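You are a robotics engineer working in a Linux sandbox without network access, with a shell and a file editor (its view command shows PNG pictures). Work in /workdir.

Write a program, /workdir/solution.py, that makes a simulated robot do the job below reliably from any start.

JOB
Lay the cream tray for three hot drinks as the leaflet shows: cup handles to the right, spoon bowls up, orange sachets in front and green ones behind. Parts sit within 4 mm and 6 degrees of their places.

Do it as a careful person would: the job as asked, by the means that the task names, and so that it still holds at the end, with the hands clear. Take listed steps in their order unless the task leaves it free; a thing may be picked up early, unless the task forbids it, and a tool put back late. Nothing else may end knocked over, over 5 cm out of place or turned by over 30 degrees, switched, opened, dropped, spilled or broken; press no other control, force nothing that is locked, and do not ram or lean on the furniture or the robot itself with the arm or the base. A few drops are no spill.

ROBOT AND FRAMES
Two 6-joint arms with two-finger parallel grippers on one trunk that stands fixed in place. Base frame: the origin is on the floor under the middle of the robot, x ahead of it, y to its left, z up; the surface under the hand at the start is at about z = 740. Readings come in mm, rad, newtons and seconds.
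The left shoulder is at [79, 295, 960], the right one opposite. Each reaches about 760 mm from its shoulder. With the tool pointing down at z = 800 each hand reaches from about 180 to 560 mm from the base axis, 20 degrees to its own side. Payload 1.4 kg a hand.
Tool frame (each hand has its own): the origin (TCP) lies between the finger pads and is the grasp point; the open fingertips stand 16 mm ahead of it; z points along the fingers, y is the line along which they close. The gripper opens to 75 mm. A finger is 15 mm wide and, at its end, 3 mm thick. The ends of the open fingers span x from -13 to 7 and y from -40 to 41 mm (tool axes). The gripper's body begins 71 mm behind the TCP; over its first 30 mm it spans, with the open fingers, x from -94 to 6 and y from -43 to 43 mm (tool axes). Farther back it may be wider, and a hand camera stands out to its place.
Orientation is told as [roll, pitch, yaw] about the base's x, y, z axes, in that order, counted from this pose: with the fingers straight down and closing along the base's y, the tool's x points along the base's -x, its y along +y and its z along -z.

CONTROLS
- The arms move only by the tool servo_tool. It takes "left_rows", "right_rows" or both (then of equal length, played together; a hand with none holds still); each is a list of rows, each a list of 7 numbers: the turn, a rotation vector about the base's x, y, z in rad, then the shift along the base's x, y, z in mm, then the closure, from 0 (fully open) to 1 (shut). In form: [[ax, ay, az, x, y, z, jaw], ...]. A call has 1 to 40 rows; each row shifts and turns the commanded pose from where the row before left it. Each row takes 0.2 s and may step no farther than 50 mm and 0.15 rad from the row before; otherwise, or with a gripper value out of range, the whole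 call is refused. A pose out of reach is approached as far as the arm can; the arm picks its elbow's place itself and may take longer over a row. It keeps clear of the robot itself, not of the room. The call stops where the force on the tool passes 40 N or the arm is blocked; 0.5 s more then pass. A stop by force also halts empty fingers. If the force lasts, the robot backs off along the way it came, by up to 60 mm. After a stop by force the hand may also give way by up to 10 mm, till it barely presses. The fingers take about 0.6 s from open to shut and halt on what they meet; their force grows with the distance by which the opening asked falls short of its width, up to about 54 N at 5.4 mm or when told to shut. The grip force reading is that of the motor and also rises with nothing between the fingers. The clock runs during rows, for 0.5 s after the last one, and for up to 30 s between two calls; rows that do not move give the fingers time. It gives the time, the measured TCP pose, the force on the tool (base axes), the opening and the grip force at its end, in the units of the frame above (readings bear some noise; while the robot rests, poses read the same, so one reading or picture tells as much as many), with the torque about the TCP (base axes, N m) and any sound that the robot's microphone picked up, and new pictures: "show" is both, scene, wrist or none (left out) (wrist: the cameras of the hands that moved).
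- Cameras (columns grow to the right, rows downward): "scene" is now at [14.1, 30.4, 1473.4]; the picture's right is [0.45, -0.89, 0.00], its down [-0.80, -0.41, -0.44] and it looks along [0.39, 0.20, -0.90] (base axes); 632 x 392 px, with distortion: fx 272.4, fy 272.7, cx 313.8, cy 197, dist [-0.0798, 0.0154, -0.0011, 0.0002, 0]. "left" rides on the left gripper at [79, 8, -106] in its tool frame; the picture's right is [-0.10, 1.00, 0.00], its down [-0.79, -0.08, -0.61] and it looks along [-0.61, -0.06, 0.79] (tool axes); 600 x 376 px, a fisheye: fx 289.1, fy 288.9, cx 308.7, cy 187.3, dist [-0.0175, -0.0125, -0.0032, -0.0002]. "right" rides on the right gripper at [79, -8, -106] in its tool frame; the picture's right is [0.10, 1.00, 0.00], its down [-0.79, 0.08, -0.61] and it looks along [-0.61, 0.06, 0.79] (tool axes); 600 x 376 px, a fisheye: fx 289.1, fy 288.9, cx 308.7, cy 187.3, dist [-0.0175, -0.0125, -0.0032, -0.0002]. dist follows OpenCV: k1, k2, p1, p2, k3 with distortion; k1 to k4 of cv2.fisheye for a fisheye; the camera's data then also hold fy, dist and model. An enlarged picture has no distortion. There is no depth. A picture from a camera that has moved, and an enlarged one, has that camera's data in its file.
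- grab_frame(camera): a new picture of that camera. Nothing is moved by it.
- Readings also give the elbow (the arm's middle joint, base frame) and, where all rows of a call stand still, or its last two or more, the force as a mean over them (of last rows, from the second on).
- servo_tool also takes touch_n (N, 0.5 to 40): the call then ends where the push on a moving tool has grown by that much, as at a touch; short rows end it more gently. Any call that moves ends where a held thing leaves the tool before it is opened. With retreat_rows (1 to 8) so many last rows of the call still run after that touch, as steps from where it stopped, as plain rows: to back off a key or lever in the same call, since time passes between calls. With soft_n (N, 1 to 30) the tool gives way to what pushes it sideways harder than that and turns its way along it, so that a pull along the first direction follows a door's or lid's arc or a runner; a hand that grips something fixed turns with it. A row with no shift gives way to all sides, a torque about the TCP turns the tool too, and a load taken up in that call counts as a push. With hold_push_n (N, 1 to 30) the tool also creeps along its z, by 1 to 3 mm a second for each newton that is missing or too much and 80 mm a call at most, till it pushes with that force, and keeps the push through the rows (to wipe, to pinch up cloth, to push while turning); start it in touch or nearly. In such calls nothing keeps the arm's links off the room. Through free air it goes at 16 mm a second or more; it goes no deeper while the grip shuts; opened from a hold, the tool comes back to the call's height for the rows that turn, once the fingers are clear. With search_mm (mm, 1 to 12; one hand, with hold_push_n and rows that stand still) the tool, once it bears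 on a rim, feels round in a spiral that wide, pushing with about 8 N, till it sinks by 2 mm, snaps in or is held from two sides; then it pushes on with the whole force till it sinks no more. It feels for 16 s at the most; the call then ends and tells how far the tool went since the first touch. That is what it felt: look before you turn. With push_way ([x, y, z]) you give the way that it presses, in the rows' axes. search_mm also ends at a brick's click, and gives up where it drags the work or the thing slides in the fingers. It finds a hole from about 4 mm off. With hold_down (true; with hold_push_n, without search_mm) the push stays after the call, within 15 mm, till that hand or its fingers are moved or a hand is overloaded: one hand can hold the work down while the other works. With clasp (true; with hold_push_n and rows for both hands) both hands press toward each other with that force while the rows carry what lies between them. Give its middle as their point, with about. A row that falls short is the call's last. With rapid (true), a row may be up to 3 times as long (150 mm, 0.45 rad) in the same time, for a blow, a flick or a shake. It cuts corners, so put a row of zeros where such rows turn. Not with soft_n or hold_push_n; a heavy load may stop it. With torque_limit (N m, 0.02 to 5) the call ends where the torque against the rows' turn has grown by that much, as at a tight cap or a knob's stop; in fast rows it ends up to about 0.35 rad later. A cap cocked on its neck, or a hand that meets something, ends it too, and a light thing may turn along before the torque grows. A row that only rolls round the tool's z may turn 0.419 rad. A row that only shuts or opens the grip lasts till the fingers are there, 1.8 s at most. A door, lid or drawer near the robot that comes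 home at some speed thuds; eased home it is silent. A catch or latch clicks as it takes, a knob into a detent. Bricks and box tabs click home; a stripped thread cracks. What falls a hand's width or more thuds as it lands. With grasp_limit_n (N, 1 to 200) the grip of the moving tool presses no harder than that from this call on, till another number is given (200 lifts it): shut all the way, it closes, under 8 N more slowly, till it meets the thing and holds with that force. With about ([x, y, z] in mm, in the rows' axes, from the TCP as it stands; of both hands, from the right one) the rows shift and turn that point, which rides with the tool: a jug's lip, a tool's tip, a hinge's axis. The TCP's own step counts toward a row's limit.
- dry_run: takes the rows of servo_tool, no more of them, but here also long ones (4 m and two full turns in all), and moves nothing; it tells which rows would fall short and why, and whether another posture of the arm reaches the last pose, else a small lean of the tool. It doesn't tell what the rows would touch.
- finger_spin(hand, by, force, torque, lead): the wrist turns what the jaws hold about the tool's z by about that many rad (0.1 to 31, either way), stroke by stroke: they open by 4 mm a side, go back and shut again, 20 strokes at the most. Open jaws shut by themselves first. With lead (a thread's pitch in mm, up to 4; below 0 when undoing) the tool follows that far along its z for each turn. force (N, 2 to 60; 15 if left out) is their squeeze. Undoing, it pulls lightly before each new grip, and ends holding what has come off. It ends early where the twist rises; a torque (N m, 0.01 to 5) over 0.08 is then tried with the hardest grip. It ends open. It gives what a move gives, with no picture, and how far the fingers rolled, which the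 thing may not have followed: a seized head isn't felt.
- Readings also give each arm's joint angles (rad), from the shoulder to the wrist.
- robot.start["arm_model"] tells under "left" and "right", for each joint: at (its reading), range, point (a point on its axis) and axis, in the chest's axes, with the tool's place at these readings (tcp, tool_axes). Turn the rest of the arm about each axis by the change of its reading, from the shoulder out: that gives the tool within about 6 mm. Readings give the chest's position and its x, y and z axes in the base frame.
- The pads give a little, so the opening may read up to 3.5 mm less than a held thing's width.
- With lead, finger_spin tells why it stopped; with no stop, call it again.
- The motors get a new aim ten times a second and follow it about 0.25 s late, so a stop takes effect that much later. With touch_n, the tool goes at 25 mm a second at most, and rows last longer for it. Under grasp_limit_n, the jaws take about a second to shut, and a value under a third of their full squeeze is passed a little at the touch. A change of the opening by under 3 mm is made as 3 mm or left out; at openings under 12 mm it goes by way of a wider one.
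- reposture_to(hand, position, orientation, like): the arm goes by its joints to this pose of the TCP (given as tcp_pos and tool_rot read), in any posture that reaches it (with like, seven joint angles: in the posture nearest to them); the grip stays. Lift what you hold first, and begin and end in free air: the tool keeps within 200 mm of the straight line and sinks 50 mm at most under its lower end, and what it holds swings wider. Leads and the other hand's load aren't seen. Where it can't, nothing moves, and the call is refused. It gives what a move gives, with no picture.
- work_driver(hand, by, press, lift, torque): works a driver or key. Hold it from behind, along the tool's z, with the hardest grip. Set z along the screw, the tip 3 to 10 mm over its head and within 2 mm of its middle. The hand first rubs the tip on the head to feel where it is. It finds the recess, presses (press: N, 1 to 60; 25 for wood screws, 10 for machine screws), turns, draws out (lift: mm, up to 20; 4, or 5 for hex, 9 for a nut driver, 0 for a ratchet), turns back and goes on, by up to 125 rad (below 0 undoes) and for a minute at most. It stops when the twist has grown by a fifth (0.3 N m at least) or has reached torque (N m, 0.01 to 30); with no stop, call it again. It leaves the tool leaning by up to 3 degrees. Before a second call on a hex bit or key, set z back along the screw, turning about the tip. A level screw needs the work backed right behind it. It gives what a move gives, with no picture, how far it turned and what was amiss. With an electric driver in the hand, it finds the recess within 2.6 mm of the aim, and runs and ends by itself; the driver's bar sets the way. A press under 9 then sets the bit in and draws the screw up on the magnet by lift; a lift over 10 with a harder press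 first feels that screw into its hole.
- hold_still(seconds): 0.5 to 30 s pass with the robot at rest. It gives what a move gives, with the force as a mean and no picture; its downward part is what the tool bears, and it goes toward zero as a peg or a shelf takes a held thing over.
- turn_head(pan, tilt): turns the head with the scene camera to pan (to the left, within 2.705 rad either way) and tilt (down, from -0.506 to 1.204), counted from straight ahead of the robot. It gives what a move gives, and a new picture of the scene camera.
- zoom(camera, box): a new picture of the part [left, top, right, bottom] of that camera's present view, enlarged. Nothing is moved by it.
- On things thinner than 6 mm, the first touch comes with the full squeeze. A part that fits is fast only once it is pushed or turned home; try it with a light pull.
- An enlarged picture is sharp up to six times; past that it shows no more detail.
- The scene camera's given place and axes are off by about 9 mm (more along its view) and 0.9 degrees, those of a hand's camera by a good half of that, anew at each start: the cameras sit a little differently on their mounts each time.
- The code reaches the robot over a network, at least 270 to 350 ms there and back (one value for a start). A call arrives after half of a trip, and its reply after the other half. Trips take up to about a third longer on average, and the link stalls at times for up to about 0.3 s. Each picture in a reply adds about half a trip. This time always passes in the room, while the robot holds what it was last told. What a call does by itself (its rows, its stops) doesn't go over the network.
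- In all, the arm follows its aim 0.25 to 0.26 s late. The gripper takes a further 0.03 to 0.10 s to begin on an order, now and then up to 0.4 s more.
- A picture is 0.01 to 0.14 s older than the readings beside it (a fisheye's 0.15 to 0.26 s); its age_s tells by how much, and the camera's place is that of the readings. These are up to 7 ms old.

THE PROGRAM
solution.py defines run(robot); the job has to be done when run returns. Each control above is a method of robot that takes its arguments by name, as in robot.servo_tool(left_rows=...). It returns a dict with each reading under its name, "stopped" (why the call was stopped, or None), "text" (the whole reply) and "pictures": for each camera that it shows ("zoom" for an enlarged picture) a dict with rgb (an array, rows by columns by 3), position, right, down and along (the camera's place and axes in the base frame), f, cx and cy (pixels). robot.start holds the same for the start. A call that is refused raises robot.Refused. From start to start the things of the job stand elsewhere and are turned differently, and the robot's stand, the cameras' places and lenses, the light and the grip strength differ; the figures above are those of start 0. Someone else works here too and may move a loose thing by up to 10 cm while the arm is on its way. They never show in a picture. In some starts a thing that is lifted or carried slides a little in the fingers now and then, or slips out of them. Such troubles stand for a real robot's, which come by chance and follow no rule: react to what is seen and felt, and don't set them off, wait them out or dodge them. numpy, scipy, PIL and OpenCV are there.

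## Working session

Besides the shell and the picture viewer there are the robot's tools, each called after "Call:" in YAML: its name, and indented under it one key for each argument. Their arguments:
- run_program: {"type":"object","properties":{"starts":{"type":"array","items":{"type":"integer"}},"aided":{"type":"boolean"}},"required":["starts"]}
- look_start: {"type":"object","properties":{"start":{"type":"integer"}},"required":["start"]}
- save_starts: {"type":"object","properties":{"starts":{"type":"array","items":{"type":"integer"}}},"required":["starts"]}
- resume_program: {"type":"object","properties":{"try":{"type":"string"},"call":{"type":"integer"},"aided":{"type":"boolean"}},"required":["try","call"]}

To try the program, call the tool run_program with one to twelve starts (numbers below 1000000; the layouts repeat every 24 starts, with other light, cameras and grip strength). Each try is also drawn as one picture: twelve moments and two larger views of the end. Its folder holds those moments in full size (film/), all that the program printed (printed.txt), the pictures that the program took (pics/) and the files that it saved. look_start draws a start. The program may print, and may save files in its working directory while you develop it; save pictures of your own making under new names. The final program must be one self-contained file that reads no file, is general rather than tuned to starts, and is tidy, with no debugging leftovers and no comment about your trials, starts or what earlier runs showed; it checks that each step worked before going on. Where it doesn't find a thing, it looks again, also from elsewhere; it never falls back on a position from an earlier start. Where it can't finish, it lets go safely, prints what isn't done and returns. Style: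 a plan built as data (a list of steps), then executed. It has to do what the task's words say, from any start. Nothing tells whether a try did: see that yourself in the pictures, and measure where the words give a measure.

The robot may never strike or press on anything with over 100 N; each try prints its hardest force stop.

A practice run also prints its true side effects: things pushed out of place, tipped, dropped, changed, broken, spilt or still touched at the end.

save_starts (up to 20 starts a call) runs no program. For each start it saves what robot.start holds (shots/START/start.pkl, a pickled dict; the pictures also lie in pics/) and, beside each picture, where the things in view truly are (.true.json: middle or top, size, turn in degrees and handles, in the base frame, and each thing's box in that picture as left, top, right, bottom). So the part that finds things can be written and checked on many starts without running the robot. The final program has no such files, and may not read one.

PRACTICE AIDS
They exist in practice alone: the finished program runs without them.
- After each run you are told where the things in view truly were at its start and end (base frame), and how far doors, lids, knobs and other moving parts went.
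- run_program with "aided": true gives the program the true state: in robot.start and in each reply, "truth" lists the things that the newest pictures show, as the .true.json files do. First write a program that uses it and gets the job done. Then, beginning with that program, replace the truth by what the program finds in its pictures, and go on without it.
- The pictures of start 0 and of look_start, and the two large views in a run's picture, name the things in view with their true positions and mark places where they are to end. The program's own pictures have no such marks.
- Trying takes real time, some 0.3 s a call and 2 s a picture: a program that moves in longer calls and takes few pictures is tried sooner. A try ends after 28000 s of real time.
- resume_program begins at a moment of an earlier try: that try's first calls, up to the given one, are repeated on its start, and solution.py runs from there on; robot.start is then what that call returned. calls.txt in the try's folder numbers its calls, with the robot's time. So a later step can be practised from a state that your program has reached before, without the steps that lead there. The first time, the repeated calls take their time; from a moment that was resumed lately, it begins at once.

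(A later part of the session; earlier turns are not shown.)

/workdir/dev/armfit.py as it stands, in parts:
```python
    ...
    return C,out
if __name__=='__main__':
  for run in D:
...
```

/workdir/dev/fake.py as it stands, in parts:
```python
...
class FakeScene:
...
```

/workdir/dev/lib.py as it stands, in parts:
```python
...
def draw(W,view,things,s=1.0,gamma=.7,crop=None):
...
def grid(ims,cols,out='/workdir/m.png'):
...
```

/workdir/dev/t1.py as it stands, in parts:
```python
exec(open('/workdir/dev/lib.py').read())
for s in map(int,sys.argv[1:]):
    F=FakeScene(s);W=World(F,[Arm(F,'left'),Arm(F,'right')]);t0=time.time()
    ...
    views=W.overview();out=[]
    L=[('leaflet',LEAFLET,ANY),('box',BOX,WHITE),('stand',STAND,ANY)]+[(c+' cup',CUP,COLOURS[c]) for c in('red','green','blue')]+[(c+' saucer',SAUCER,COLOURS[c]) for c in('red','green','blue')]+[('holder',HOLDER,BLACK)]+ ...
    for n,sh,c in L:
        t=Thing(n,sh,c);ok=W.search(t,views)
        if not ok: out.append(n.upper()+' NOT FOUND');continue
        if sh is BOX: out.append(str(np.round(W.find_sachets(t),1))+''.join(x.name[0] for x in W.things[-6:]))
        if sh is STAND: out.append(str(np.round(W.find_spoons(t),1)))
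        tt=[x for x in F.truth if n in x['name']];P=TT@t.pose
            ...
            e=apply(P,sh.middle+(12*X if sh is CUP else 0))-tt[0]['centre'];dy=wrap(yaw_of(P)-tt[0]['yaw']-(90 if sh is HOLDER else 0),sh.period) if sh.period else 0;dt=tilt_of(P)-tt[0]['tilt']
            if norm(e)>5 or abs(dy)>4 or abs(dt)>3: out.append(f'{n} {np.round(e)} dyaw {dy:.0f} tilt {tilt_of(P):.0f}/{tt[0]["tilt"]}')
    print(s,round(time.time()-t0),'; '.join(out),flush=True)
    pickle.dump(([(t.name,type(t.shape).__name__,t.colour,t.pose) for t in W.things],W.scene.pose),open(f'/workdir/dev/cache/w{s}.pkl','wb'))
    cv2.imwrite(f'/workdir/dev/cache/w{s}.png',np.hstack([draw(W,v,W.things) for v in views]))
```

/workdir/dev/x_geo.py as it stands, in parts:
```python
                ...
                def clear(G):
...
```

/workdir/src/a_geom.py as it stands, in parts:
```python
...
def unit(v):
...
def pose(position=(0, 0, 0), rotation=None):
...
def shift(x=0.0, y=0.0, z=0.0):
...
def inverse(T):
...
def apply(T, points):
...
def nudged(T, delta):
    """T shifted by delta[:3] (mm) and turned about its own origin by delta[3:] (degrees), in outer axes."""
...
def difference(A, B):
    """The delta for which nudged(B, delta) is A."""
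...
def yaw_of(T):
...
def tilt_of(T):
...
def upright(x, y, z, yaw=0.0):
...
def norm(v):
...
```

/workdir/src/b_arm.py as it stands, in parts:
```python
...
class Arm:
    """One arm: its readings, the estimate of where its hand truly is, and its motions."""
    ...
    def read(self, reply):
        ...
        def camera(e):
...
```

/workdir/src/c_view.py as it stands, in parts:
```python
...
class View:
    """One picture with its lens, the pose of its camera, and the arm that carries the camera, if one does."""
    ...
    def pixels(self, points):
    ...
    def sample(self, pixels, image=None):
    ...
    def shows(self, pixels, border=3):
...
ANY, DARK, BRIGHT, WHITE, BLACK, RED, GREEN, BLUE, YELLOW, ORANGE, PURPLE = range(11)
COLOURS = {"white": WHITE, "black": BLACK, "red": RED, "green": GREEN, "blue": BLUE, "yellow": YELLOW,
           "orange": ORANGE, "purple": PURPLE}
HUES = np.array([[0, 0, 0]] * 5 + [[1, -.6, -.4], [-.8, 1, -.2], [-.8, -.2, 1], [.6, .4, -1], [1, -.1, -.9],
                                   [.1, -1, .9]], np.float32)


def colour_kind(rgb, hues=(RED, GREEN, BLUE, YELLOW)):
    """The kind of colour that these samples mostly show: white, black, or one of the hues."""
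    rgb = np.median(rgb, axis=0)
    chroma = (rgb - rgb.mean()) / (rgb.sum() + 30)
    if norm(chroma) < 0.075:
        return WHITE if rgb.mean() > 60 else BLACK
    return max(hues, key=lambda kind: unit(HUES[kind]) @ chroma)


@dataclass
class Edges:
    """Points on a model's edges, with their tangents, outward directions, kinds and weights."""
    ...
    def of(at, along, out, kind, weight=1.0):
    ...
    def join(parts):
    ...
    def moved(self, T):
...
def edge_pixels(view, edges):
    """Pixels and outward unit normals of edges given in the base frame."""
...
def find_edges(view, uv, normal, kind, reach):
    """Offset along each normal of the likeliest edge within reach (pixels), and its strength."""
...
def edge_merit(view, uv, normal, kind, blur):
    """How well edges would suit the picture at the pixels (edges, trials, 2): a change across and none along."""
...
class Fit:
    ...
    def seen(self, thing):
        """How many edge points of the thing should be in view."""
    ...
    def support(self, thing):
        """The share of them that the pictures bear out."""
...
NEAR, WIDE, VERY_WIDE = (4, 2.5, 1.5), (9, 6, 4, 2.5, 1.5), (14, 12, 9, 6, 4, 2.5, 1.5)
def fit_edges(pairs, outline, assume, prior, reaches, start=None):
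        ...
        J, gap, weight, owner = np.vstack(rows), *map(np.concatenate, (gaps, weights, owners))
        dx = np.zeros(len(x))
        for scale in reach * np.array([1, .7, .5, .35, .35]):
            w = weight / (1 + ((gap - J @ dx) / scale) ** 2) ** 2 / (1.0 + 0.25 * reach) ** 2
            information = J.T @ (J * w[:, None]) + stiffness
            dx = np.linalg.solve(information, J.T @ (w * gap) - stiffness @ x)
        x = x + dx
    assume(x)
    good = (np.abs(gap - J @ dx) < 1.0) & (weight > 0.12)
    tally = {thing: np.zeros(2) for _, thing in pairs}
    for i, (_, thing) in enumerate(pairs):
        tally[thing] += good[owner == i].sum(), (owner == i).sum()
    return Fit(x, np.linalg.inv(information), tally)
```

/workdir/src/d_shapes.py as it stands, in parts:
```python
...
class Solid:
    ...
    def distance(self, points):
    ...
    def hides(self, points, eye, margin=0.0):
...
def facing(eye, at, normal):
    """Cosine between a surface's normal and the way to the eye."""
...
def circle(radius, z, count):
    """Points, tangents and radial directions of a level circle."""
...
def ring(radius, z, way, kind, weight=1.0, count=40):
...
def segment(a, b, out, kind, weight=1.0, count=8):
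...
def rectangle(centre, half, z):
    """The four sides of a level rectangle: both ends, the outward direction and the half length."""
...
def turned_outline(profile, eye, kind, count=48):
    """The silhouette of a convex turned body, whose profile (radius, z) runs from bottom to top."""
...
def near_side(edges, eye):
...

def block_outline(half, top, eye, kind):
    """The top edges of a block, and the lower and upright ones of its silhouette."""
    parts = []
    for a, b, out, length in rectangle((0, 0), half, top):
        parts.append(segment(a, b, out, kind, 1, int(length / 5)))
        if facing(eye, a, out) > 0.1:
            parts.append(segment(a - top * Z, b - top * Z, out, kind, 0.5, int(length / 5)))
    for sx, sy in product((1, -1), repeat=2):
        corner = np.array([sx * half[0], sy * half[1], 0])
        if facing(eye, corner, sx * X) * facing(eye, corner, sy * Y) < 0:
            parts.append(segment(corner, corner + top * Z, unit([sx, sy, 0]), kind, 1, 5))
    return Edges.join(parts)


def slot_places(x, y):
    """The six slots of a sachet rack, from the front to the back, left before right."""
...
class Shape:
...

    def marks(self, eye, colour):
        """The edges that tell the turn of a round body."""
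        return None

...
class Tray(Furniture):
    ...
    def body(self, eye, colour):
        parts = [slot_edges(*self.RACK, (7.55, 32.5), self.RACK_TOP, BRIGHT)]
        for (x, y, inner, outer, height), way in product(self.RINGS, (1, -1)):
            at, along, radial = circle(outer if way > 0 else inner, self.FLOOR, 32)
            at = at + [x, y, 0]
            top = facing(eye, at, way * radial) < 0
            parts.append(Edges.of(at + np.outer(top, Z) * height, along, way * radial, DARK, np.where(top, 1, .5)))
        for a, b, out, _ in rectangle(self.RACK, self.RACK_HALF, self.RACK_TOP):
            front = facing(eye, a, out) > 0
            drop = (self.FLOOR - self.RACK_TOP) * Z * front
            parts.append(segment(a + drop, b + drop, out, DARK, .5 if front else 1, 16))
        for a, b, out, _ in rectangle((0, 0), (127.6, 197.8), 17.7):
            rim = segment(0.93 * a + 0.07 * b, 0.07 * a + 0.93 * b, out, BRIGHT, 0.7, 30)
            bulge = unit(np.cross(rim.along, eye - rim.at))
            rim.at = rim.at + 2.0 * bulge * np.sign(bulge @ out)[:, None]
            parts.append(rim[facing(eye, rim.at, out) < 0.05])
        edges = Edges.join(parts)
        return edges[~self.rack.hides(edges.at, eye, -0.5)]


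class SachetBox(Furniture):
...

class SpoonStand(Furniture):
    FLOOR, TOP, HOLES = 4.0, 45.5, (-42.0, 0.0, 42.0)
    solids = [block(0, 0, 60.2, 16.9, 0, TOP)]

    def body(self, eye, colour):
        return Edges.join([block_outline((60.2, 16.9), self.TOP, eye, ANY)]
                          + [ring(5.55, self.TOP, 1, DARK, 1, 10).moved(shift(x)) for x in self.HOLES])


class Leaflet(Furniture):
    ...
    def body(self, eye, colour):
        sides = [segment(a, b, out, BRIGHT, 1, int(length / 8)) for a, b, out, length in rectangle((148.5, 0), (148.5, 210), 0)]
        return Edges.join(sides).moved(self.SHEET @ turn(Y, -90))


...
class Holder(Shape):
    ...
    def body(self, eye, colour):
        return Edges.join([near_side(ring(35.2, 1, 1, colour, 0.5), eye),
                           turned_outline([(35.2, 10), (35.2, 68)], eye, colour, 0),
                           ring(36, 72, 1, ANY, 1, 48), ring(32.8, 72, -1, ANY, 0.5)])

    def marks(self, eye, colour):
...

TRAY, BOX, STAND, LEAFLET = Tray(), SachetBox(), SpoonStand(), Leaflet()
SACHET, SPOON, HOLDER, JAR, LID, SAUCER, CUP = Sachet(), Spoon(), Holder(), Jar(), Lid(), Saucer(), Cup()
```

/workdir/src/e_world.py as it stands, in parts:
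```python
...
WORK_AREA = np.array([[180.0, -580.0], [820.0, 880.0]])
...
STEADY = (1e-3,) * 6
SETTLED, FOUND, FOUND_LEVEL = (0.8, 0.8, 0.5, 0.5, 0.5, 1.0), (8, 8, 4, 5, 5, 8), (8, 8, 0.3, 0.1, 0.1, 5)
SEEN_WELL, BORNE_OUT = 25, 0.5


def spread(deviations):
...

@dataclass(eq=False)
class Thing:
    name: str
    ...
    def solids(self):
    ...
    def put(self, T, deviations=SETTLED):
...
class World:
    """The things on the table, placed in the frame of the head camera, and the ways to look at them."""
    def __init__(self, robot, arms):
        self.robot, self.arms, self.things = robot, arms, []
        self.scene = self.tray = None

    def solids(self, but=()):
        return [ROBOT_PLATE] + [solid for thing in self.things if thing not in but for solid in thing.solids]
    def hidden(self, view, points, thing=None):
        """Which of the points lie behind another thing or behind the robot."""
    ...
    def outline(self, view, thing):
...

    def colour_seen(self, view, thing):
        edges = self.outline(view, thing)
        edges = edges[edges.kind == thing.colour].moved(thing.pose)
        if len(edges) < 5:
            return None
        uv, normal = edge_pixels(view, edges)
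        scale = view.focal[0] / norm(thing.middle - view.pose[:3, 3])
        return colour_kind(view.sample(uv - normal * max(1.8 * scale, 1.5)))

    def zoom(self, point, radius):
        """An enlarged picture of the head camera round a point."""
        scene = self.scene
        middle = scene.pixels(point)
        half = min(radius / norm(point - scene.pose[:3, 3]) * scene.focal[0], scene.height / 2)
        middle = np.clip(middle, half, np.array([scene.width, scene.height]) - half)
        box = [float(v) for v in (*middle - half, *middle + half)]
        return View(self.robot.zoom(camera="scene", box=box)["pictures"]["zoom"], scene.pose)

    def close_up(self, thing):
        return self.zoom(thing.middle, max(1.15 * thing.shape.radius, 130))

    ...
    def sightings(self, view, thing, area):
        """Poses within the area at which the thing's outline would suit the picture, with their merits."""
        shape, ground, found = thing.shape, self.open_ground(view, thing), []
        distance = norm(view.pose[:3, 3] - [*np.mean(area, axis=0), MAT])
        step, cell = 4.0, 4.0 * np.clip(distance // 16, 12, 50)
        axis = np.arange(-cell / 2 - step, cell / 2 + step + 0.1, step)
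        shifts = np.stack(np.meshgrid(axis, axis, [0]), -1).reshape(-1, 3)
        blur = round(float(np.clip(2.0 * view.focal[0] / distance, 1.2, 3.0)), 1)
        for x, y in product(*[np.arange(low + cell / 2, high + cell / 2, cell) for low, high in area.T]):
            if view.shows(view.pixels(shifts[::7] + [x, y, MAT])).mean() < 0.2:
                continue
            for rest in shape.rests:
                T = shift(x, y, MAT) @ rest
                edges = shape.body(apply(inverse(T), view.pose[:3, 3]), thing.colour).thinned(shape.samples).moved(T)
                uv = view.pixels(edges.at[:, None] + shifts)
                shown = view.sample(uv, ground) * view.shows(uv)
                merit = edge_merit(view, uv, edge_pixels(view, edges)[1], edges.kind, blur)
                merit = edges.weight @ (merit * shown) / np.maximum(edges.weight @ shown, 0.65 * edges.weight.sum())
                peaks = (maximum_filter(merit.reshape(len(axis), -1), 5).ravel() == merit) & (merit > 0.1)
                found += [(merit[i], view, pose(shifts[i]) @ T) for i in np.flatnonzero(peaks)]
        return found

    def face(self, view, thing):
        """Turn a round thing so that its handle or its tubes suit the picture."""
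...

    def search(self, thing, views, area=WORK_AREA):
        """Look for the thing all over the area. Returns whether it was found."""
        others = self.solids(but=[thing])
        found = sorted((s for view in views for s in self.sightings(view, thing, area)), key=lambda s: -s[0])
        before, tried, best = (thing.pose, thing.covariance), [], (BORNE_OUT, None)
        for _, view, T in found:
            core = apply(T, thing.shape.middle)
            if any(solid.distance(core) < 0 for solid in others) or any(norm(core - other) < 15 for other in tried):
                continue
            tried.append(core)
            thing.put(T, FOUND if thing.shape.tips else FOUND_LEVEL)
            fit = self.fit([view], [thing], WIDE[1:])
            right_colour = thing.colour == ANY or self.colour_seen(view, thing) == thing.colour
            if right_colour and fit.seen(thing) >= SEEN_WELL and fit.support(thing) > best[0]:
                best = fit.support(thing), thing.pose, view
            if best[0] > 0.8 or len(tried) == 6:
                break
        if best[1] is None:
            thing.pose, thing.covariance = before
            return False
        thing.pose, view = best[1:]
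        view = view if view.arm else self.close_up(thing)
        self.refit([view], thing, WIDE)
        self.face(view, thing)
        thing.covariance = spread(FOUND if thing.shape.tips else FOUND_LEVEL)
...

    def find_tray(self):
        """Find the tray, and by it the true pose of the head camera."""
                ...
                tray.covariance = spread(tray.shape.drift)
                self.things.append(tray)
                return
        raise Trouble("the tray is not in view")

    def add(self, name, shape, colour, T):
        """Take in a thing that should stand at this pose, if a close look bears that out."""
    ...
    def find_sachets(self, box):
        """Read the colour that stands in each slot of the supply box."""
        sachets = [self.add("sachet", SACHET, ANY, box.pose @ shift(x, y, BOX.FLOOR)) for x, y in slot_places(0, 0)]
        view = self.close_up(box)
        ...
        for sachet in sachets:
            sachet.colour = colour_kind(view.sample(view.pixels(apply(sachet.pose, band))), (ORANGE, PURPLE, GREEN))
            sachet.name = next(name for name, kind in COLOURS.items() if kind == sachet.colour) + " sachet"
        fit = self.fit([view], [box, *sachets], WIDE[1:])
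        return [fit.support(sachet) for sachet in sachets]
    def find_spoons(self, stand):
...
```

View /workdir/m.png

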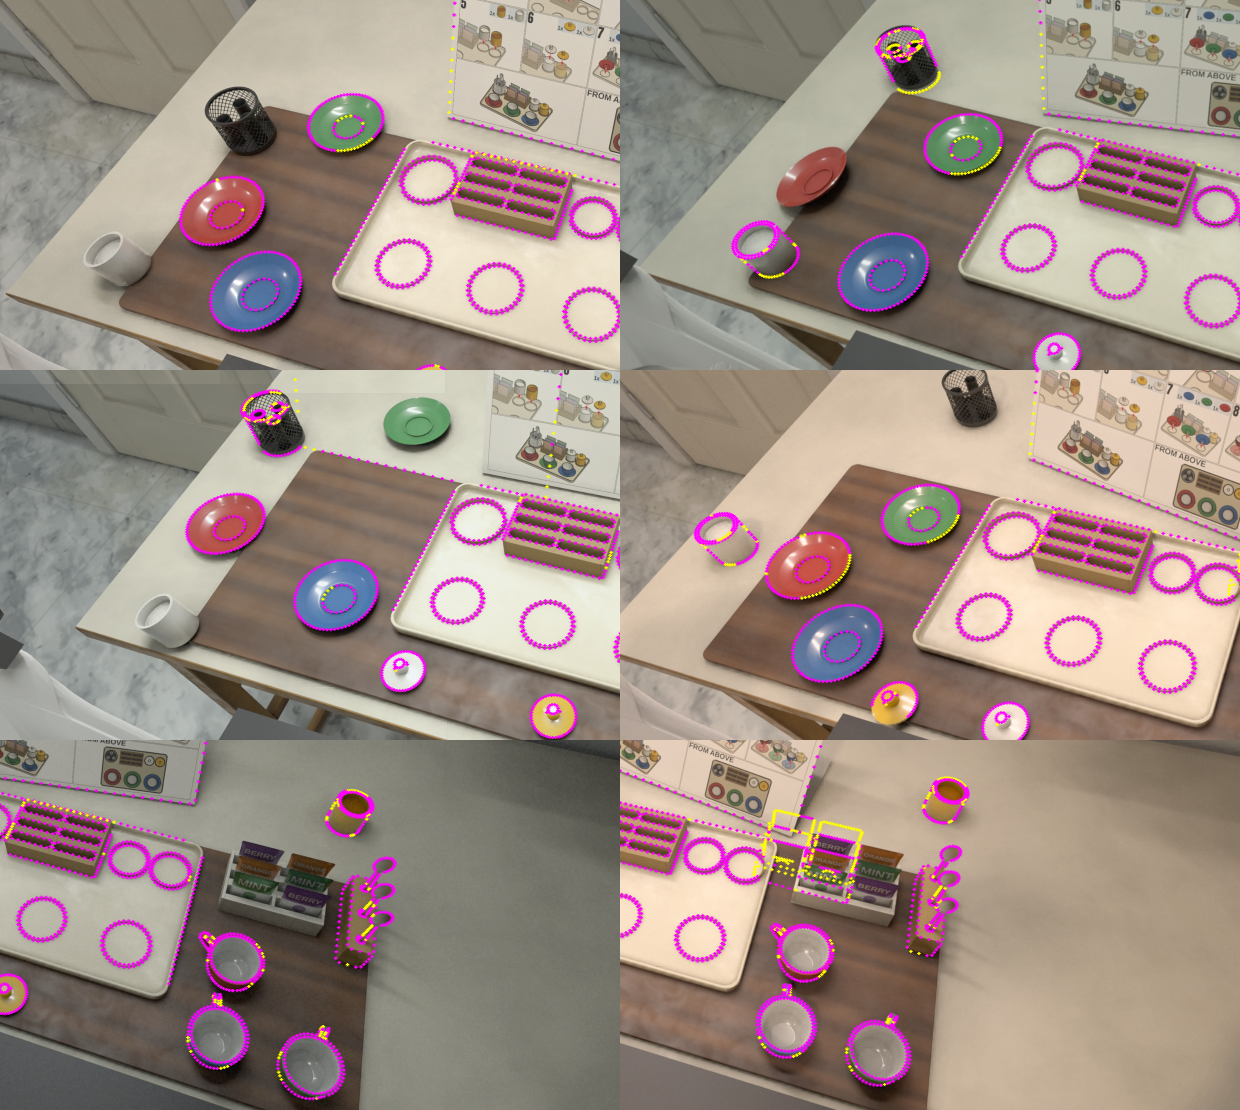

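```bash
cd /workdir && python3 - <<'EOF'
s=open('src/c_view.py').read()
a=s.index('def colour_kind');b=s.index('@dataclass\nclass Edges')
s=s[:a]+'''def colour_share(rgb, kind):
    """The share of these samples, which are scaled so that white is about 1, that show the colour."""
    light = rgb.mean(-1)
    chroma = (rgb - light[..., None]) / (3 * light[..., None] + 0.15)
    strength = np.linalg.norm(chroma, axis=-1)
    if kind == WHITE:
        return np.mean((strength < 0.06) & (light > 0.2), -1)
    if kind == BLACK:
        return np.mean((strength < 0.06) & (light < 0.33), -1)
    return np.mean((strength > 0.05) & (chroma @ unit(HUES[kind]) > 0.85 * strength), -1)


'''+s[b:]
s=s.replace('''[[1, -.6, -.4], [-.8, 1, -.2], [-.8, -.2, 1], [.6, .4, -1], [1, -.1, -.9],
                                   [.1, -1, .9]]''','''[[1, -.5, -.5], [-.7, 1, -.3], [-.9, -.1, 1], [.75, .25, -1], [1, -.15, -.85],
                                   [.15, -1, .85]]''')
open('src/c_view.py','w').write(s)

s=open('src/d_shapes.py').read()
s=s.replace('''def block_outline''','''def band_outline(inner, outer, bottom, top, eye, kind, count=32):
    """The outer and inner silhouettes of a low ring."""
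    parts = []
    for radius, way in ((outer, 1), (inner, -1)):
        at, along, radial = circle(radius, bottom, count)
        away = facing(eye, at, way * radial) < 0
        parts.append(Edges.of(at + np.outer(away, Z) * (top - bottom), along, way * radial, kind, np.where(away, 1, .5)))
    return Edges.join(parts)


def block_outline''')
a=s.index("        for (x, y, inner, outer, height), way in");b=s.index("        for a, b, out, _ in rectangle(self.RACK")
s=s[:a]+'''        for x, y, inner, outer, height in self.RINGS:
            parts.append(band_outline(inner, outer, self.FLOOR, self.FLOOR + height, eye - [x, y, 0], DARK).moved(shift(x, y)))
'''+s[b:]
a=s.index("        return Edges.join([near_side(ring(35.2");b=s.index("    def marks(self, eye, colour):\n        return Edges.join([ring(9.3")
s=s[:a]+'''        rim = band_outline(32.8, 36, 68, 72, eye, DARK, 48)
        return Edges.join([near_side(ring(35.8, 0, 1, colour), eye), turned_outline([(35.8, 0), (35.8, 10)], eye, colour, 0),
                           turned_outline([(35.0, 10), (35.0, 66)], eye, colour, 0),
                           rim[(rim.weight == 1) | (facing(eye, rim.at, unit(rim.at * [1, 1, 0])) < 0.2)]])

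'''+s[b:]
s=s.replace('''class SpoonStand(Furniture):''','''class FullSachetBox(SachetBox):
    """The box as it looks with all six sachets in it."""
    samples = 90

    def body(self, eye, colour):
        places = [shift(x, y, self.FLOOR) for x, y in slot_places(0, 0)]
        edges = Edges.join([super().body(eye, colour)]
                           + [SACHET.body(apply(inverse(T), eye), ANY).moved(T) for T in places])
        blocks = self.solids + [SACHET.solids[0].moved(T) for T in places]
        return edges[~np.any([solid.hides(edges.at, eye, -3.0 if solid in blocks[1:] else -0.5) for solid in blocks], axis=0)]


class SpoonStand(Furniture):''').replace("@dataclass\nclass Solid","@dataclass(eq=False)\nclass Solid")
s=s.replace("return edges[~np.any([solid.hides(edges.at, eye, -3.0 if solid in blocks[1:] else -0.5) for solid in blocks], axis=0)]","return edges[~np.any([solid.hides(edges.at + 6 * unit(eye - edges.at), eye) for solid in blocks], axis=0)]")
s=s.replace("TRAY, BOX, STAND, LEAFLET = Tray(), SachetBox(),","TRAY, BOX, FULL_BOX, STAND, LEAFLET = Tray(), SachetBox(), FullSachetBox(),")
s=s.replace("segment(a, b, out, BRIGHT, 1, int(length / 8)) for a, b, out, length in rectangle((148.5, 0), (148.5, 210), 0)]","segment(a, b, out, BRIGHT if out[0] else ANY, 1, 20)\n                 for a, b, out, _ in rectangle((148.5, 0), (148.5, 210), 0)]")
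open('src/d_shapes.py','w').write(s)

s=open('src/e_world.py').read()
s=s.replace("(8, 8, 4, 5, 5, 8)","(10, 10, 4, 8, 8, 8)")
s=s.replace("        self.scene = self.tray = None\n","        self.scene = self.tray = None\n        self.whites = {}\n")
a=s.index("    def colour_seen");b=s.index("    def zoom")
s=s[:a]+'''    def balance(self, view):
        """Learn from the tray's cream floor how white looks to this camera."""
        points = apply(self.tray.pose, [(x, y, TRAY.FLOOR) for x in range(-105, 20, 15) for y in range(-180, 181, 15)])
        points = points[view.shows(view.pixels(points)) & ~self.hidden(view, points, self.tray)]
        if len(points) > 20:
            self.whites[view.arm] = np.median(view.sample(view.pixels(points)), axis=0) / CREAM

    def colours(self, view, pixels):
        return view.sample(pixels) / self.whites.get(view.arm, 200.0)

    def colour_seen(self, view, thing):
        """How much of what lies just within the thing's outline has its colour."""
        edges = self.outline(view, thing)
        edges = edges[edges.kind == thing.colour].moved(thing.pose)
        if thing.colour == ANY or len(edges) < 5:
            return 1.0
        uv, normal = edge_pixels(view, edges)
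        scale = view.focal[0] / norm(thing.middle - view.pose[:3, 3])
        return colour_share(self.colours(view, uv - normal * max(1.8 * scale, 1.5)), thing.colour)

'''+s[b:]
s=s.replace("SEEN_WELL, BORNE_OUT = 25, 0.5","SEEN_WELL, BORNE_OUT = 25, 0.5\nCREAM = np.array([1.0, 0.98, 0.88])")
s=s.replace('''                merit = edge_merit(view, uv, edge_pixels(view, edges)[1], edges.kind, blur)
''','''                normal = edge_pixels(view, edges)[1]
                merit = edge_merit(view, uv, normal, edges.kind, blur)
''').replace('''                peaks = (maximum_filter(merit.reshape(len(axis), -1), 5).ravel() == merit) & (merit > 0.1)
                found += [(merit[i], view, pose(shifts[i]) @ T) for i in np.flatnonzero(peaks)]
''','''                peaks = np.flatnonzero((maximum_filter(merit.reshape(len(axis), -1), 5).ravel() == merit) & (merit > 0.05))
                coloured = edges.kind == thing.colour
                if thing.colour != ANY and coloured.any() and len(peaks):
                    within = (uv[:, peaks] - 2 * blur * normal[:, None])[coloured].swapaxes(0, 1)
                    merit[peaks] *= 0.2 + np.minimum(colour_share(self.colours(view, within), thing.colour), 0.6)
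                found += [(merit[i], view, pose(shifts[i]) @ T) for i in peaks]
''')
a=s.index("    def search(");b=s.index("    def find_tray")
s=s[:a]+'''    def pin_down(self, view, thing):
        """Fit a thing whose pose is known only roughly, from several beginnings. Returns how good the best fit is."""
        rough, best = thing.pose, (0.0, thing.pose, thing.covariance)
        doubt = spread(FOUND if thing.shape.tips else FOUND_LEVEL)
        beginnings = [(0, 0, 0, 0, 0), (4, 0, 0, 0, 0), (-4, 0, 0, 0, 0), (0, 4, 0, 0, 0), (0, -4, 0, 0, 0)]
        if thing.shape.tips:
            beginnings += [(0, 0, 0, 11, 0), (0, 0, 0, -11, 0), (0, 0, 0, 0, 11), (0, 0, 0, 0, -11)]
        for delta in beginnings:
            thing.pose, thing.covariance = rough, doubt
            start = nudged(pose(thing.middle), [*delta, 0]) @ inverse(pose(thing.middle)) @ rough
            self.fit([view], [thing], WIDE[:3], start=np.r_[np.zeros(6), difference(start, rough)])
            self.face(view, thing)
            fit = self.fit([view], [thing], WIDE[1:])
            merit = fit.support(thing) * min(1, fit.seen(thing) / SEEN_WELL, 2.5 * self.colour_seen(view, thing))
            if merit > best[0]:
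                best = merit, thing.pose, fit.covariance[6:, 6:] + spread(thing.shape.drift)
            if merit > 0.85:
                break
        thing.pose, thing.covariance = best[1:]
        return best[0]

    def search(self, thing, views, area=WORK_AREA):
        """Look for the thing all over the area. Returns whether it was found."""
        others = self.solids(but=[thing])
        best, tried = (BORNE_OUT, thing.pose, thing.covariance), []
        for merit, view, T in sorted((s for v in views for s in self.sightings(v, thing, area)), key=lambda s: -s[0]):
            core = apply(T, thing.shape.middle)
            if any(solid.distance(core) < 0 for solid in others) or any(norm(core - other) < 25 for other, _ in tried):
                continue
            if tried and (len(tried) == 4 or best[0] > 0.75 or merit < 0.6 * tried[0][1] and best[0] > BORNE_OUT):
                break
            tried.append((core, merit))
            thing.pose = T
            quality = self.pin_down(view if view.arm else self.close_up(thing), thing)
            note("sighting", thing.name, core, round(merit, 2), round(quality, 2))
            if quality > best[0]:
                best = quality, thing.pose, thing.covariance
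        thing.pose, thing.covariance = best[1:]
        if best[0] > BORNE_OUT and thing not in self.things:
            self.things.append(thing)
        return best[0] > BORNE_OUT

'''+s[b:]
s=s.replace("                self.things.append(tray)\n","                self.things.append(tray)\n                self.balance(view)\n")
s=s.replace('''            sachet.colour = colour_kind(view.sample(view.pixels(apply(sachet.pose, band))), (ORANGE, PURPLE, GREEN))
            sachet.name = next(name for name, kind in COLOURS.items() if kind == sachet.colour) + " sachet"
''','''            seen = self.colours(view, view.pixels(apply(sachet.pose, band)))
            colour = max(("orange", "purple", "green"), key=lambda name: colour_share(seen, COLOURS[name]))
            sachet.name, sachet.colour = colour + " sachet", COLOURS[colour]
            note(colour, colour_share(seen, sachet.colour))
''').replace('''        sachets = [self.add("sachet"''','''        box.shape = BOX
        sachets = [self.add("sachet"''')
open('src/e_world.py','w').write(s)
open('src/a_geom.py','a').write('''def note(*words):
    pass

''')
s=open('dev/t1.py').read()
s=s.replace("L=[('leaflet',LEAFLET,ANY),('box',BOX,WHITE)","L=[('box',FULL_BOX,WHITE)").replace("for c in('yellow','white')]\n","for c in('yellow','white')]+[('leaflet',LEAFLET,ANY)]\n").replace("sh is BOX","sh is FULL_BOX")
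s=s.replace("ok=W.search(t,views)","N.clear();ok=W.search(t,views) if sh is not LEAFLET else W.search(t,[W.zoom(apply(W.tray.pose,[250,0,110]),400)],W.tray.pose[:2,3]+[[120,-100],[300,100]])\n        if not ok or len(N)>1 or N[0][-1]<.65: out.append(n+' '+' '.join(f'{x[3]}/{x[4]}' for x in N))\n        if ok and sh is LEAFLET: out.append('leaf %s %d'%(np.round(t.pose[:2,3]-W.tray.pose[:2,3]),yaw_of(t.pose)))")
s=s.replace("for s in map","N=[]\ndef note(*a):N.append(a)\nfor s in map").replace("str(np.round(W.find_sachets(t),1))+''.join(x.name[0] for x in W.things[-6:])","'%.1f'%min(W.find_sachets(t))+''.join(x.name[0] for x in W.things[-6:])+'%.1f'%min(x[1] for x in N[-6:])").replace("str(np.round(W.find_spoons(t),1))","'%.1f'%min(W.find_spoons(t))").replace("norm(e)>5","norm(e)>8")
open('dev/t1.py','w').write(s)
EOF
(python3 dev/t1.py 0 1 2 3 4 5 6 7 8 9 10 11 > /tmp/a.txt 2>&1 &) ; timeout 575 python3 dev/t1.py 12 13 14 15 16 17 18 19 20 21 22 23 > /tmp/b.txt 2>&1; cat /tmp/a.txt /tmp/b.txt
```

```text
0 37 box 0.46/0.48 0.33/0.36 0.31/0.34 0.24/0.25; BOX NOT FOUND; stand 0.45/0.67 0.37/0.29 0.36/0.46 0.3/0.23; 0.7; red saucer 0.29/0.64; holder 0.52/0.59; leaf [216. -47.] 9
1 37 box 0.49/0.64 0.33/0.43; 0.4gpogpo0.9; 0.8; holder 0.5/0.64; leaf [215.  -9.] -1
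2 42 box 0.51/0.65 0.32/0.45; 0.4gpogpo0.9; stand 0.58/0.68 0.38/0.36; 0.8; red saucer [ 4.  7. -8.] dyaw 0 tilt 1/0; holder 0.52/0.62; holder [ 1.  1. -0.] dyaw -3 tilt 3/0; white jar 0.21/0.27 0.21/0.23 0.2/0.25 0.19/0.45; WHITE JAR NOT FOUND; white lid 0.58/0.08 0.56/1.0; leaflet 0.43/0.57 0.27/0.5; leaf [208. -35.] -1
3 39 box 0.53/0.46 0.31/0.32 0.24/0.29 0.23/0.24; BOX NOT FOUND; stand 0.55/0.65 0.35/0.45; 0.7; holder 0.47/0.57; white lid 0.59/0.08 0.57/1.0; leaf [225. -10.] 7
4 37 box 0.52/0.54; 0.4gpogpo1.0; stand 0.49/0.67 0.38/0.46 0.32/0.31; 0.8; holder 0.46/0.6; leaf [219.  46.] -9
5 40 box 0.44/0.51 0.3/0.38; 0.4gpogpo0.8; stand 0.51/0.65 0.34/0.32 0.32/0.33; 0.7; red saucer 0.59/0.62; holder 0.48/0.61; white lid 0.6/0.08 0.57/0.08 0.47/1.0; leaflet 0.42/0.57; leaf [202. -61.] -2
6 37 box 0.49/0.52; 0.4gpogpo0.8; 0.7; holder 0.5/0.63; leaf [204.  28.] 2
7 41 box 0.51/0.62 0.35/0.47 0.34/0.4 0.31/0.29; 0.4gpogpo0.9; stand 0.53/0.73 0.38/0.49; 0.7; holder 0.54/0.47 0.1/0.12 0.09/0.33 0.08/0.0; HOLDER NOT FOUND; leaf [199.  17.] -2
8 33 box 0.51/0.6; 0.4gpogpo0.8; stand 0.61/0.62 0.4/0.36; 0.8; holder 0.51/0.62; holder [ 4.  2. -2.] dyaw -7 tilt 1/0; white lid 0.6/0.08 0.58/0.08 0.57/1.0; leaf [217.  22.] 8
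9 37 box 0.48/0.46 0.34/0.33 0.3/0.24 0.29/0.31; BOX NOT FOUND; stand 0.46/0.61 0.34/0.39 0.34/0.27; 0.7; red saucer 0.24/0.23 0.14/0.1 0.11/0.12 0.1/0.06; RED SAUCER NOT FOUND; holder 0.49/0.57; leaf [216.   7.] 8
10 38 box 0.52/0.49 0.31/0.32 0.31/0.4 0.3/0.22; BOX NOT FOUND; stand 0.53/0.64 0.35/0.25 0.33/0.42; 0.8; holder 0.47/0.59; leaf [179.  -3.] 2
11 39 0.4gpogpo0.8; 0.7; red saucer [ 4.  6. -8.] dyaw 0 tilt 1/0; holder 0.49/0.57; holder [ 3.  6. -4.] dyaw 6 tilt 1/0; white lid 0.61/0.08 0.56/0.08 0.47/1.0; leaflet 0.47/0.57; leaf [226.  33.] -13
12 39 box 0.5/0.7 0.34/0.35 0.3/0.35; 0.4gpogpo0.9; 0.8; holder 0.48/0.63; holder [-4. -5.  5.] dyaw -1 tilt 3/0; white jar 0.22/0.26 0.21/0.32 0.2/0.28 0.18/0.42; WHITE JAR NOT FOUND; leaf [196. -29.] 2
13 37 box 0.49/0.52 0.36/0.36; 0.4gpogpo0.9; stand 0.51/0.69 0.33/0.37 0.3/0.45; 0.7; red saucer 0.55/0.57; holder 0.23/0.58; leaf [183. -34.] 1
14 41 box 0.51/0.64 0.32/0.37 0.32/0.4; 0.4gpogpo0.9; stand 0.55/0.67 0.39/0.42; 0.8; holder 0.52/0.62; white jar 0.21/0.19 0.21/0.19 0.2/0.19 0.17/0.45; WHITE JAR NOT FOUND; leaf [212.  -0.] -1
15 45 box 0.48/0.56 0.3/0.33; 0.3gpogpo0.8; stand 0.51/0.69 0.36/0.23 0.36/0.48; 0.8; red saucer 0.6/0.57; holder 0.3/0.46 0.09/0.0 0.06/0.22 0.06/0.03; HOLDER NOT FOUND; white jar 0.21/0.18 0.19/0.24 0.18/0.17 0.17/0.24; WHITE JAR NOT FOUND; leaflet 0.43/0.61; leaf [190.  -6.] -3
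16 38 box 0.46/0.7 0.32/0.47 0.28/0.36; 0.4gpogpo0.9; stand 0.49/0.69 0.36/0.51 0.34/0.52; 0.8; holder 0.34/0.64; holder [-1. -3.  4.] dyaw 5 tilt 10/10; leaf [210.  42.] 7
17 38 box 0.49/0.54 0.33/0.4 0.31/0.35; 0.4gpogpo0.9; stand 0.54/0.69 0.38/0.49 0.33/0.32; 0.7; red saucer 0.58/0.57; holder 0.49/0.54; holder [ 5.  7. -6.] dyaw -4 tilt 1/0; leaf [220. -42.] 5
18 38 box 0.45/0.51 0.34/0.41; 0.4gpogpo0.8; stand 0.54/0.67 0.35/0.3 0.34/0.48; 0.7; holder 0.52/0.61; holder [ 5.  5. -4.] dyaw -5 tilt 1/0; leaflet 0.39/0.57; leaf [207.  32.] -7
19 37 box 0.46/0.5 0.32/0.32 0.31/0.48 0.31/0.37; BOX NOT FOUND; stand 0.46/0.66 0.35/0.45 0.33/0.33 0.29/0.38; 0.8; holder 0.52/0.57; leaf [190.  68.] -2
20 33 box 0.48/0.63 0.33/0.43; 0.4gpogpo0.8; stand 0.54/0.69 0.34/0.44; 0.7; red saucer 0.62/0.64; green saucer [ 5.  4. -6.] dyaw 0 tilt 15/14; holder 0.48/0.62; holder [ 5.  6. -5.] dyaw 6 tilt 1/0; leaf [216. -26.] 3
21 33 box 0.51/0.61; 0.5gpogpo0.9; stand 0.51/0.69 0.39/0.46 0.37/0.33; 0.7; red saucer 0.54/0.53; holder 0.5/0.6; leaflet 0.47/0.6; leaf [199.  -7.] -9
22 41 box 0.44/0.49 0.3/0.22 0.28/0.31 0.28/0.31; BOX NOT FOUND; stand 0.5/0.59 0.41/0.4; 0.7; red saucer 0.31/0.64; holder 0.33/0.61; holder [-3. -1.  2.] dyaw 21 tilt 13/13; white jar 0.28/0.72 0.22/0.17 0.21/0.25 0.2/0.17; leaf [185.   7.] -2
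23 41 box 0.47/0.54 0.35/0.37 0.33/0.35 0.33/0.37; 0.4gpogpo1.0; 0.8; leaf [183.   0.] 3
```

```bash
cd /workdir && cat > dev/t2.py <<'EOF'
exec(open('/workdir/dev/lib.py').read())
def world(s):
    F=FakeScene(s);W=World(F,[Arm(F,'left'),Arm(F,'right')]);things,cam=pickle.load(open(f'/workdir/dev/cache/w{s}.pkl','rb'))
    W.scene=View(F.L['scene'],cam);SH={type(x).__name__:x for x in (TRAY,BOX,FULL_BOX,STAND,LEAFLET,SACHET,SPOON,HOLDER,JAR,LID,SAUCER,CUP)}
    for n,sh,c,T in things: t=Thing(n,SH[sh],c);t.put(T);W.things.append(t)
    W.tray=W.things[0];W.balance(W.scene);tr=F.truth[0];W.TT=W.tray.pose@inverse(upright(*tr['centre'][:2],749,tr['yaw']+90));return W
def get(W,n): return [t for t in W.things if n in t.name][0]
def true_pose(W,n,sh):
    x=[x for x in W.robot.truth if n in x['name']][0];return W.TT@upright(*x['centre'],x['yaw']+(90 if sh is HOLDER else 0))@shift(*-sh.middle-(12*X if sh is CUP else 0))
if __name__=='__main__':
    ims=[]
    W=world(4);t=get(W,'box');v=W.close_up(t);ims.append(draw(W,v,[t],1.4,crop=(t.middle,250)));ims.append(draw(W,v,[x for x in W.things if 'sachet' in x.name],1.4,crop=(t.middle,250)))
    t=get(W,'stand');v=W.close_up(t);ims.append(draw(W,v,[t]+[x for x in W.things if 'spoon' in x.name],1.5,crop=(t.middle+[0,0,30],250)))
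    W=world(11);t=get(W,'red saucer');t.pose=true_pose(W,'red saucer',SAUCER);v=W.close_up(t);ims.append(draw(W,v,[t],1.7,crop=(t.middle,250)))
    t=get(W,'holder');t.pose=true_pose(W,'holder',HOLDER);v=W.close_up(t);ims.append(draw(W,v,[t],2,crop=(t.middle,250)))
    W=world(17);t=get(W,'holder');v=W.close_up(t);ims.append(draw(W,v,[t],2,crop=(t.middle,250)))
    grid(ims,3)
EOF
python3 dev/t2.py
```

```text
(no output)
```

View /workdir/m.png

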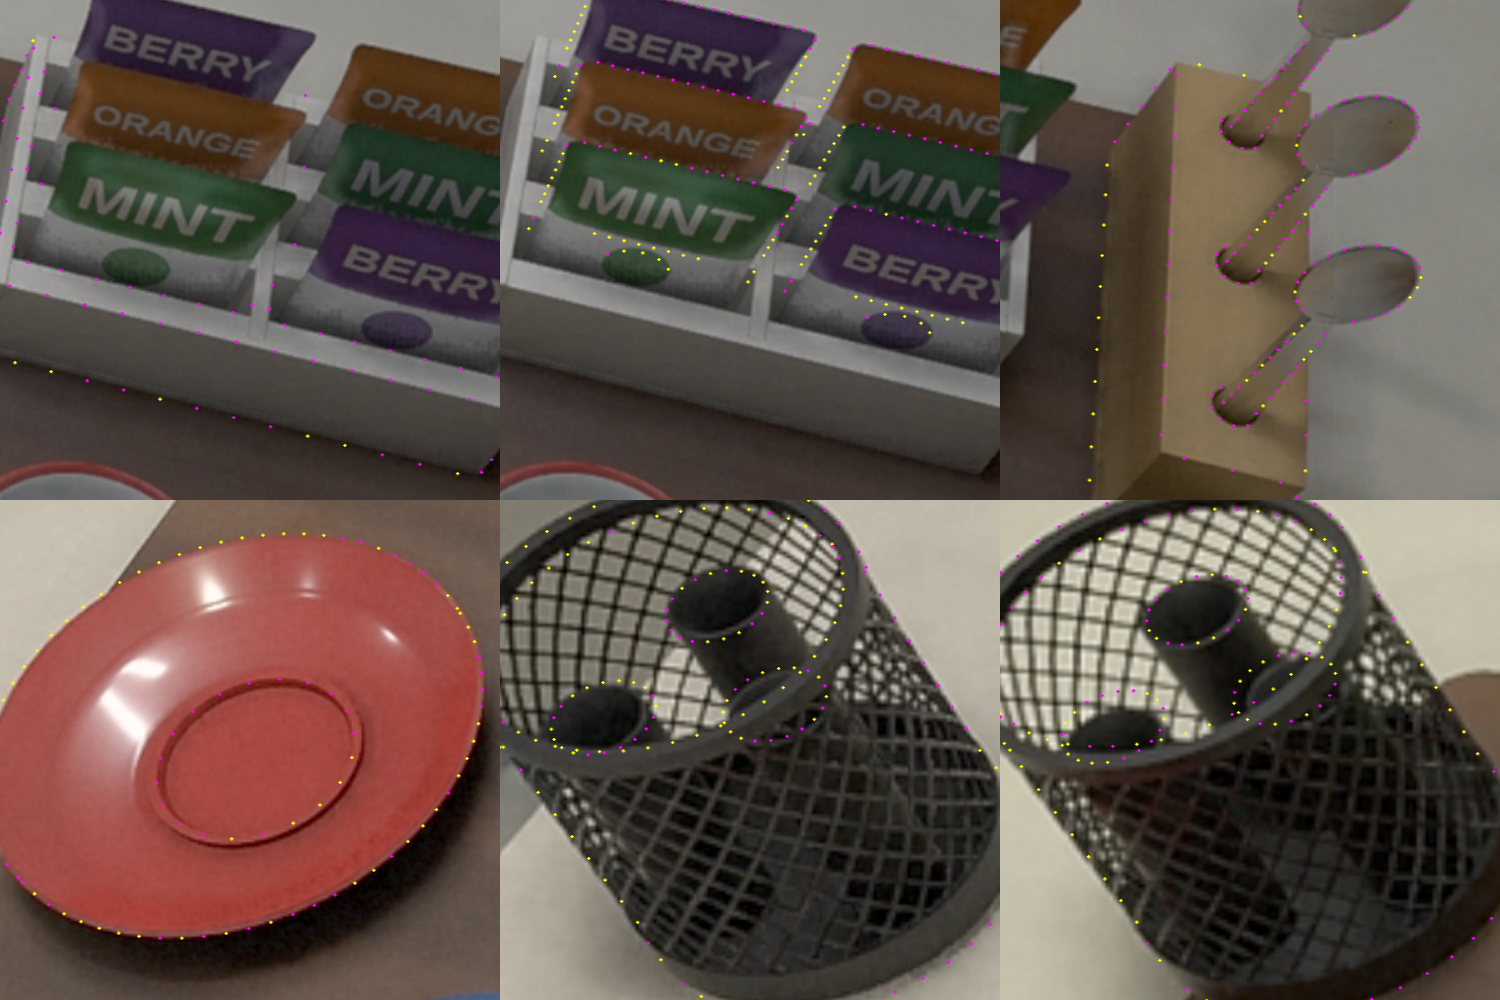

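```bash
cd /workdir && sed -i 's/max(1.15 \* thing.shape.radius, 130)/max(1.15 * thing.shape.radius, 165)/' src/e_world.py && sed -i 's/good = (np.abs(gap - J @ dx) < 1.0)/good = (np.abs(gap - J @ dx) < 1.2)/' src/c_view.py && cat > dev/t3.py <<'EOF'
exec(open('/workdir/dev/t2.py').read().split("if __name__")[0])
from collections import defaultdict
def resid(W,v,t,D,key,reach=4):
    e=W.outline(v,t)
    if not len(e): return
    uv,n=edge_pixels(v,e.moved(t.pose));gap,st=find_edges(v,uv,n,e.kind,reach);sc=v.focal[0]/norm(t.middle-v.pose[:3,3]);eye=apply(inverse(t.pose),v.pose[:3,3])
    for p,o,g,s_ in zip(e.at,e.out,gap,st): D[key(p,o,eye)].append(g/sc if s_>.02 else np.nan)
def rkey(p,o,eye):
    c=unit(p[:2])@unit(eye[:2]);return (round(float(norm(p[:2]))),round(float(p[2])/4)*4,'in' if o[:2]@p[:2]<0 else 'out','near' if c>.4 else 'far' if c<-.4 else 'side')
def report(name,D,m=25):
    print(name,'; '.join(f"{','.join(map(str,k))}: {np.nanmedian(d):+.1f}~{np.nanmedian(np.abs(d-np.nanmedian(d))):.1f}"+(f" {np.isnan(d).mean():.0%}" if np.isnan(d).mean()>.15 else '') for k,d in sorted((k,np.array(d)) for k,d in D.items()) if len(d)>=m and not np.isnan(d).all()))
if __name__=='__main__':
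  Ws=[world(s) for s in range(0,24,2)]
  for n,sh in (('red saucer',SAUCER),('green saucer',SAUCER),('holder',HOLDER),('red cup',CUP),('blue cup',CUP),('yellow jar',JAR),('white jar',JAR),('white lid',LID),('yellow lid',LID)):
    D=defaultdict(list);ex=[]
    for W in Ws:
        if not [t for t in W.things if n in t.name]: continue
        t=get(W,n);tt=[x for x in W.robot.truth if n in x['name']]
        if tt:
            if tt[0]['tilt']: continue
            t.put(true_pose(W,n,sh),(3,3,.1,.05,.05,1))
        else:
            if tilt_of(t.pose)>4: continue
            z=749 if t.pose[2,3]>743 else 740;d=unit(t.middle-W.scene.pose[:3,3]);t.put(upright(*(t.pose[:3,3]+d*(z-t.pose[2,3])/d[2])),(3,3,.1,.05,.05,1))
        v=W.close_up(t);f=W.fit([v],[t],WIDE[1:]);ex.append(f.x[6:8]);resid(W,v,t,D,rkey)
    report(n+str(np.mean(ex,0)),D)
  D=defaultdict(list);E=defaultdict(list);G=defaultdict(list)
  for W in Ws:
    S=[t for t in W.things if t.shape is SACHET]
    if not S: continue
    b=get(W,'box');v=W.close_up(b);b.put(b.pose,(2,2,.1,.02,.02,1));W.fit([v],[b],WIDE[1:])
    resid(W,v,b,E,lambda p,o,e:(round(float(p@o)),'xyz'[np.abs(o).argmax()]+'-+'[int(o.sum()>0)],round(float(p[2])/38)))
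    for t,(x,y) in zip(S,slot_places(0,0)): t.pose=b.pose@shift(x,y,4)
    for t in S: resid(W,v,t,D,lambda p,o,e:('xyz'[np.abs(o).argmax()]+'-+'[int(o[np.abs(o).argmax()]>0)],round(float(p[2])/8)*8,round(float(p[0]))),7)
  report('box',E);report('sachet',D)
EOF
python3 dev/t3.py
```

```text
red saucer[-0.01 -0.71] 22,8,out,far: +0.7~0.2; 22,8,out,near: +0.7~0.2; 22,8,out,side: -0.0~0.3; 55,20,out,far: -0.0~0.1; 55,20,out,near: -0.7~0.3 16%; 55,20,out,side: +0.1~0.2
green saucer[-0.29 -0.64] 22,8,out,far: +0.3~0.2; 22,8,out,near: +1.0~0.2; 22,8,out,side: -0.1~0.3; 55,20,out,far: -0.2~0.2; 55,20,out,near: -0.1~0.2; 55,20,out,side: +0.2~0.2
holder[1.02 0.48] 27,56,out,far: +0.2~0.3; 27,56,out,near: +0.8~0.6; 27,56,out,side: +0.4~0.5; 33,68,in,far: -0.0~0.3; 33,68,in,side: +0.2~0.4; 33,72,in,near: +0.7~1.0 27%; 33,72,in,side: -0.0~0.4; 36,0,out,near: -1.1~0.2; 36,0,out,side: -0.5~0.1; 36,68,out,side: +0.2~0.1; 36,72,out,far: +0.0~0.1; 36,72,out,side: +0.2~0.1
red cup[0.56 0.31] 30,16,out,near: -0.1~0.1; 33,24,out,near: -0.9~0.1; 33,52,in,far: -0.0~0.0; 33,52,in,near: -0.3~0.2; 33,52,in,side: -0.0~0.0; 36,52,out,far: -0.0~0.1; 36,52,out,side: -0.0~0.1; 52,36,in,side: -0.5~1.1 27%
blue cup[ 0.31 -0.14] 30,16,out,near: -0.3~0.1; 33,24,out,near: -0.9~0.2; 33,52,in,far: +0.0~0.0; 33,52,in,near: -0.0~0.1; 33,52,in,side: +0.0~0.0; 36,52,out,far: -0.0~0.0; 36,52,out,side: -0.0~0.0
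yellow jar[ 0.24 -0.23] 24,52,in,far: +0.1~0.1; 24,52,in,near: +0.3~0.1; 24,52,in,side: +0.2~0.1; 27,0,out,near: -1.0~0.5 22%; 27,0,out,side: -0.8~0.4 46%; 27,52,out,far: -0.2~0.1; 27,52,out,near: -0.2~0.1; 27,52,out,side: -0.2~0.1
white jar[ 0.02 -0.26] 24,52,in,far: +0.1~0.1; 24,52,in,near: +0.1~0.1 22%; 24,52,in,side: +0.3~0.1; 27,0,out,near: -0.3~0.7; 27,0,out,side: -0.9~0.4; 27,52,out,far: -0.1~0.1; 27,52,out,near: -0.1~0.1; 27,52,out,side: -0.1~0.1
white lid[-0.05 -0.02] 6,32,out,far: +0.0~0.1; 6,32,out,near: -0.0~0.0; 6,32,out,side: +0.0~0.1; 27,8,out,far: -0.0~0.0; 27,8,out,near: -0.0~0.1; 27,8,out,side: -0.1~0.0
yellow lid[-0.15 -0.  ] 6,32,out,far: +0.1~0.0; 6,32,out,near: -0.0~0.0; 6,32,out,side: +0.0~0.0; 27,8,out,far: -0.0~0.0; 27,8,out,near: -0.1~0.1; 27,8,out,side: -0.1~0.0
box -68,y-,1: +0.0~0.0; -35,x+,1: +0.0~0.0; 44,x-,0: -1.4~0.1; 44,x-,1: +0.0~0.0; 72,y+,0: -0.2~0.1; 72,y+,1: +0.0~0.0; 82,x+,0: -0.1~0.0; 82,x-,0: -0.3~0.1
sachet y+,40,0: +1.6~2.0; y+,48,0: -2.3~0.0; y+,56,0: -2.2~0.1; y+,64,0: -1.8~0.1; y+,72,0: -1.1~0.3; y+,80,0: -0.3~0.0; y-,40,0: +0.6~1.3; y-,48,0: -2.0~0.0; y-,56,0: -1.9~0.1; y-,64,0: -1.5~0.1; y-,72,0: -0.8~0.3; y-,80,0: -0.1~0.0; z+,40,-3: +1.9~0.2; z+,80,0: +0.8~0.1; z-,48,-3: -2.0~0.1
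```

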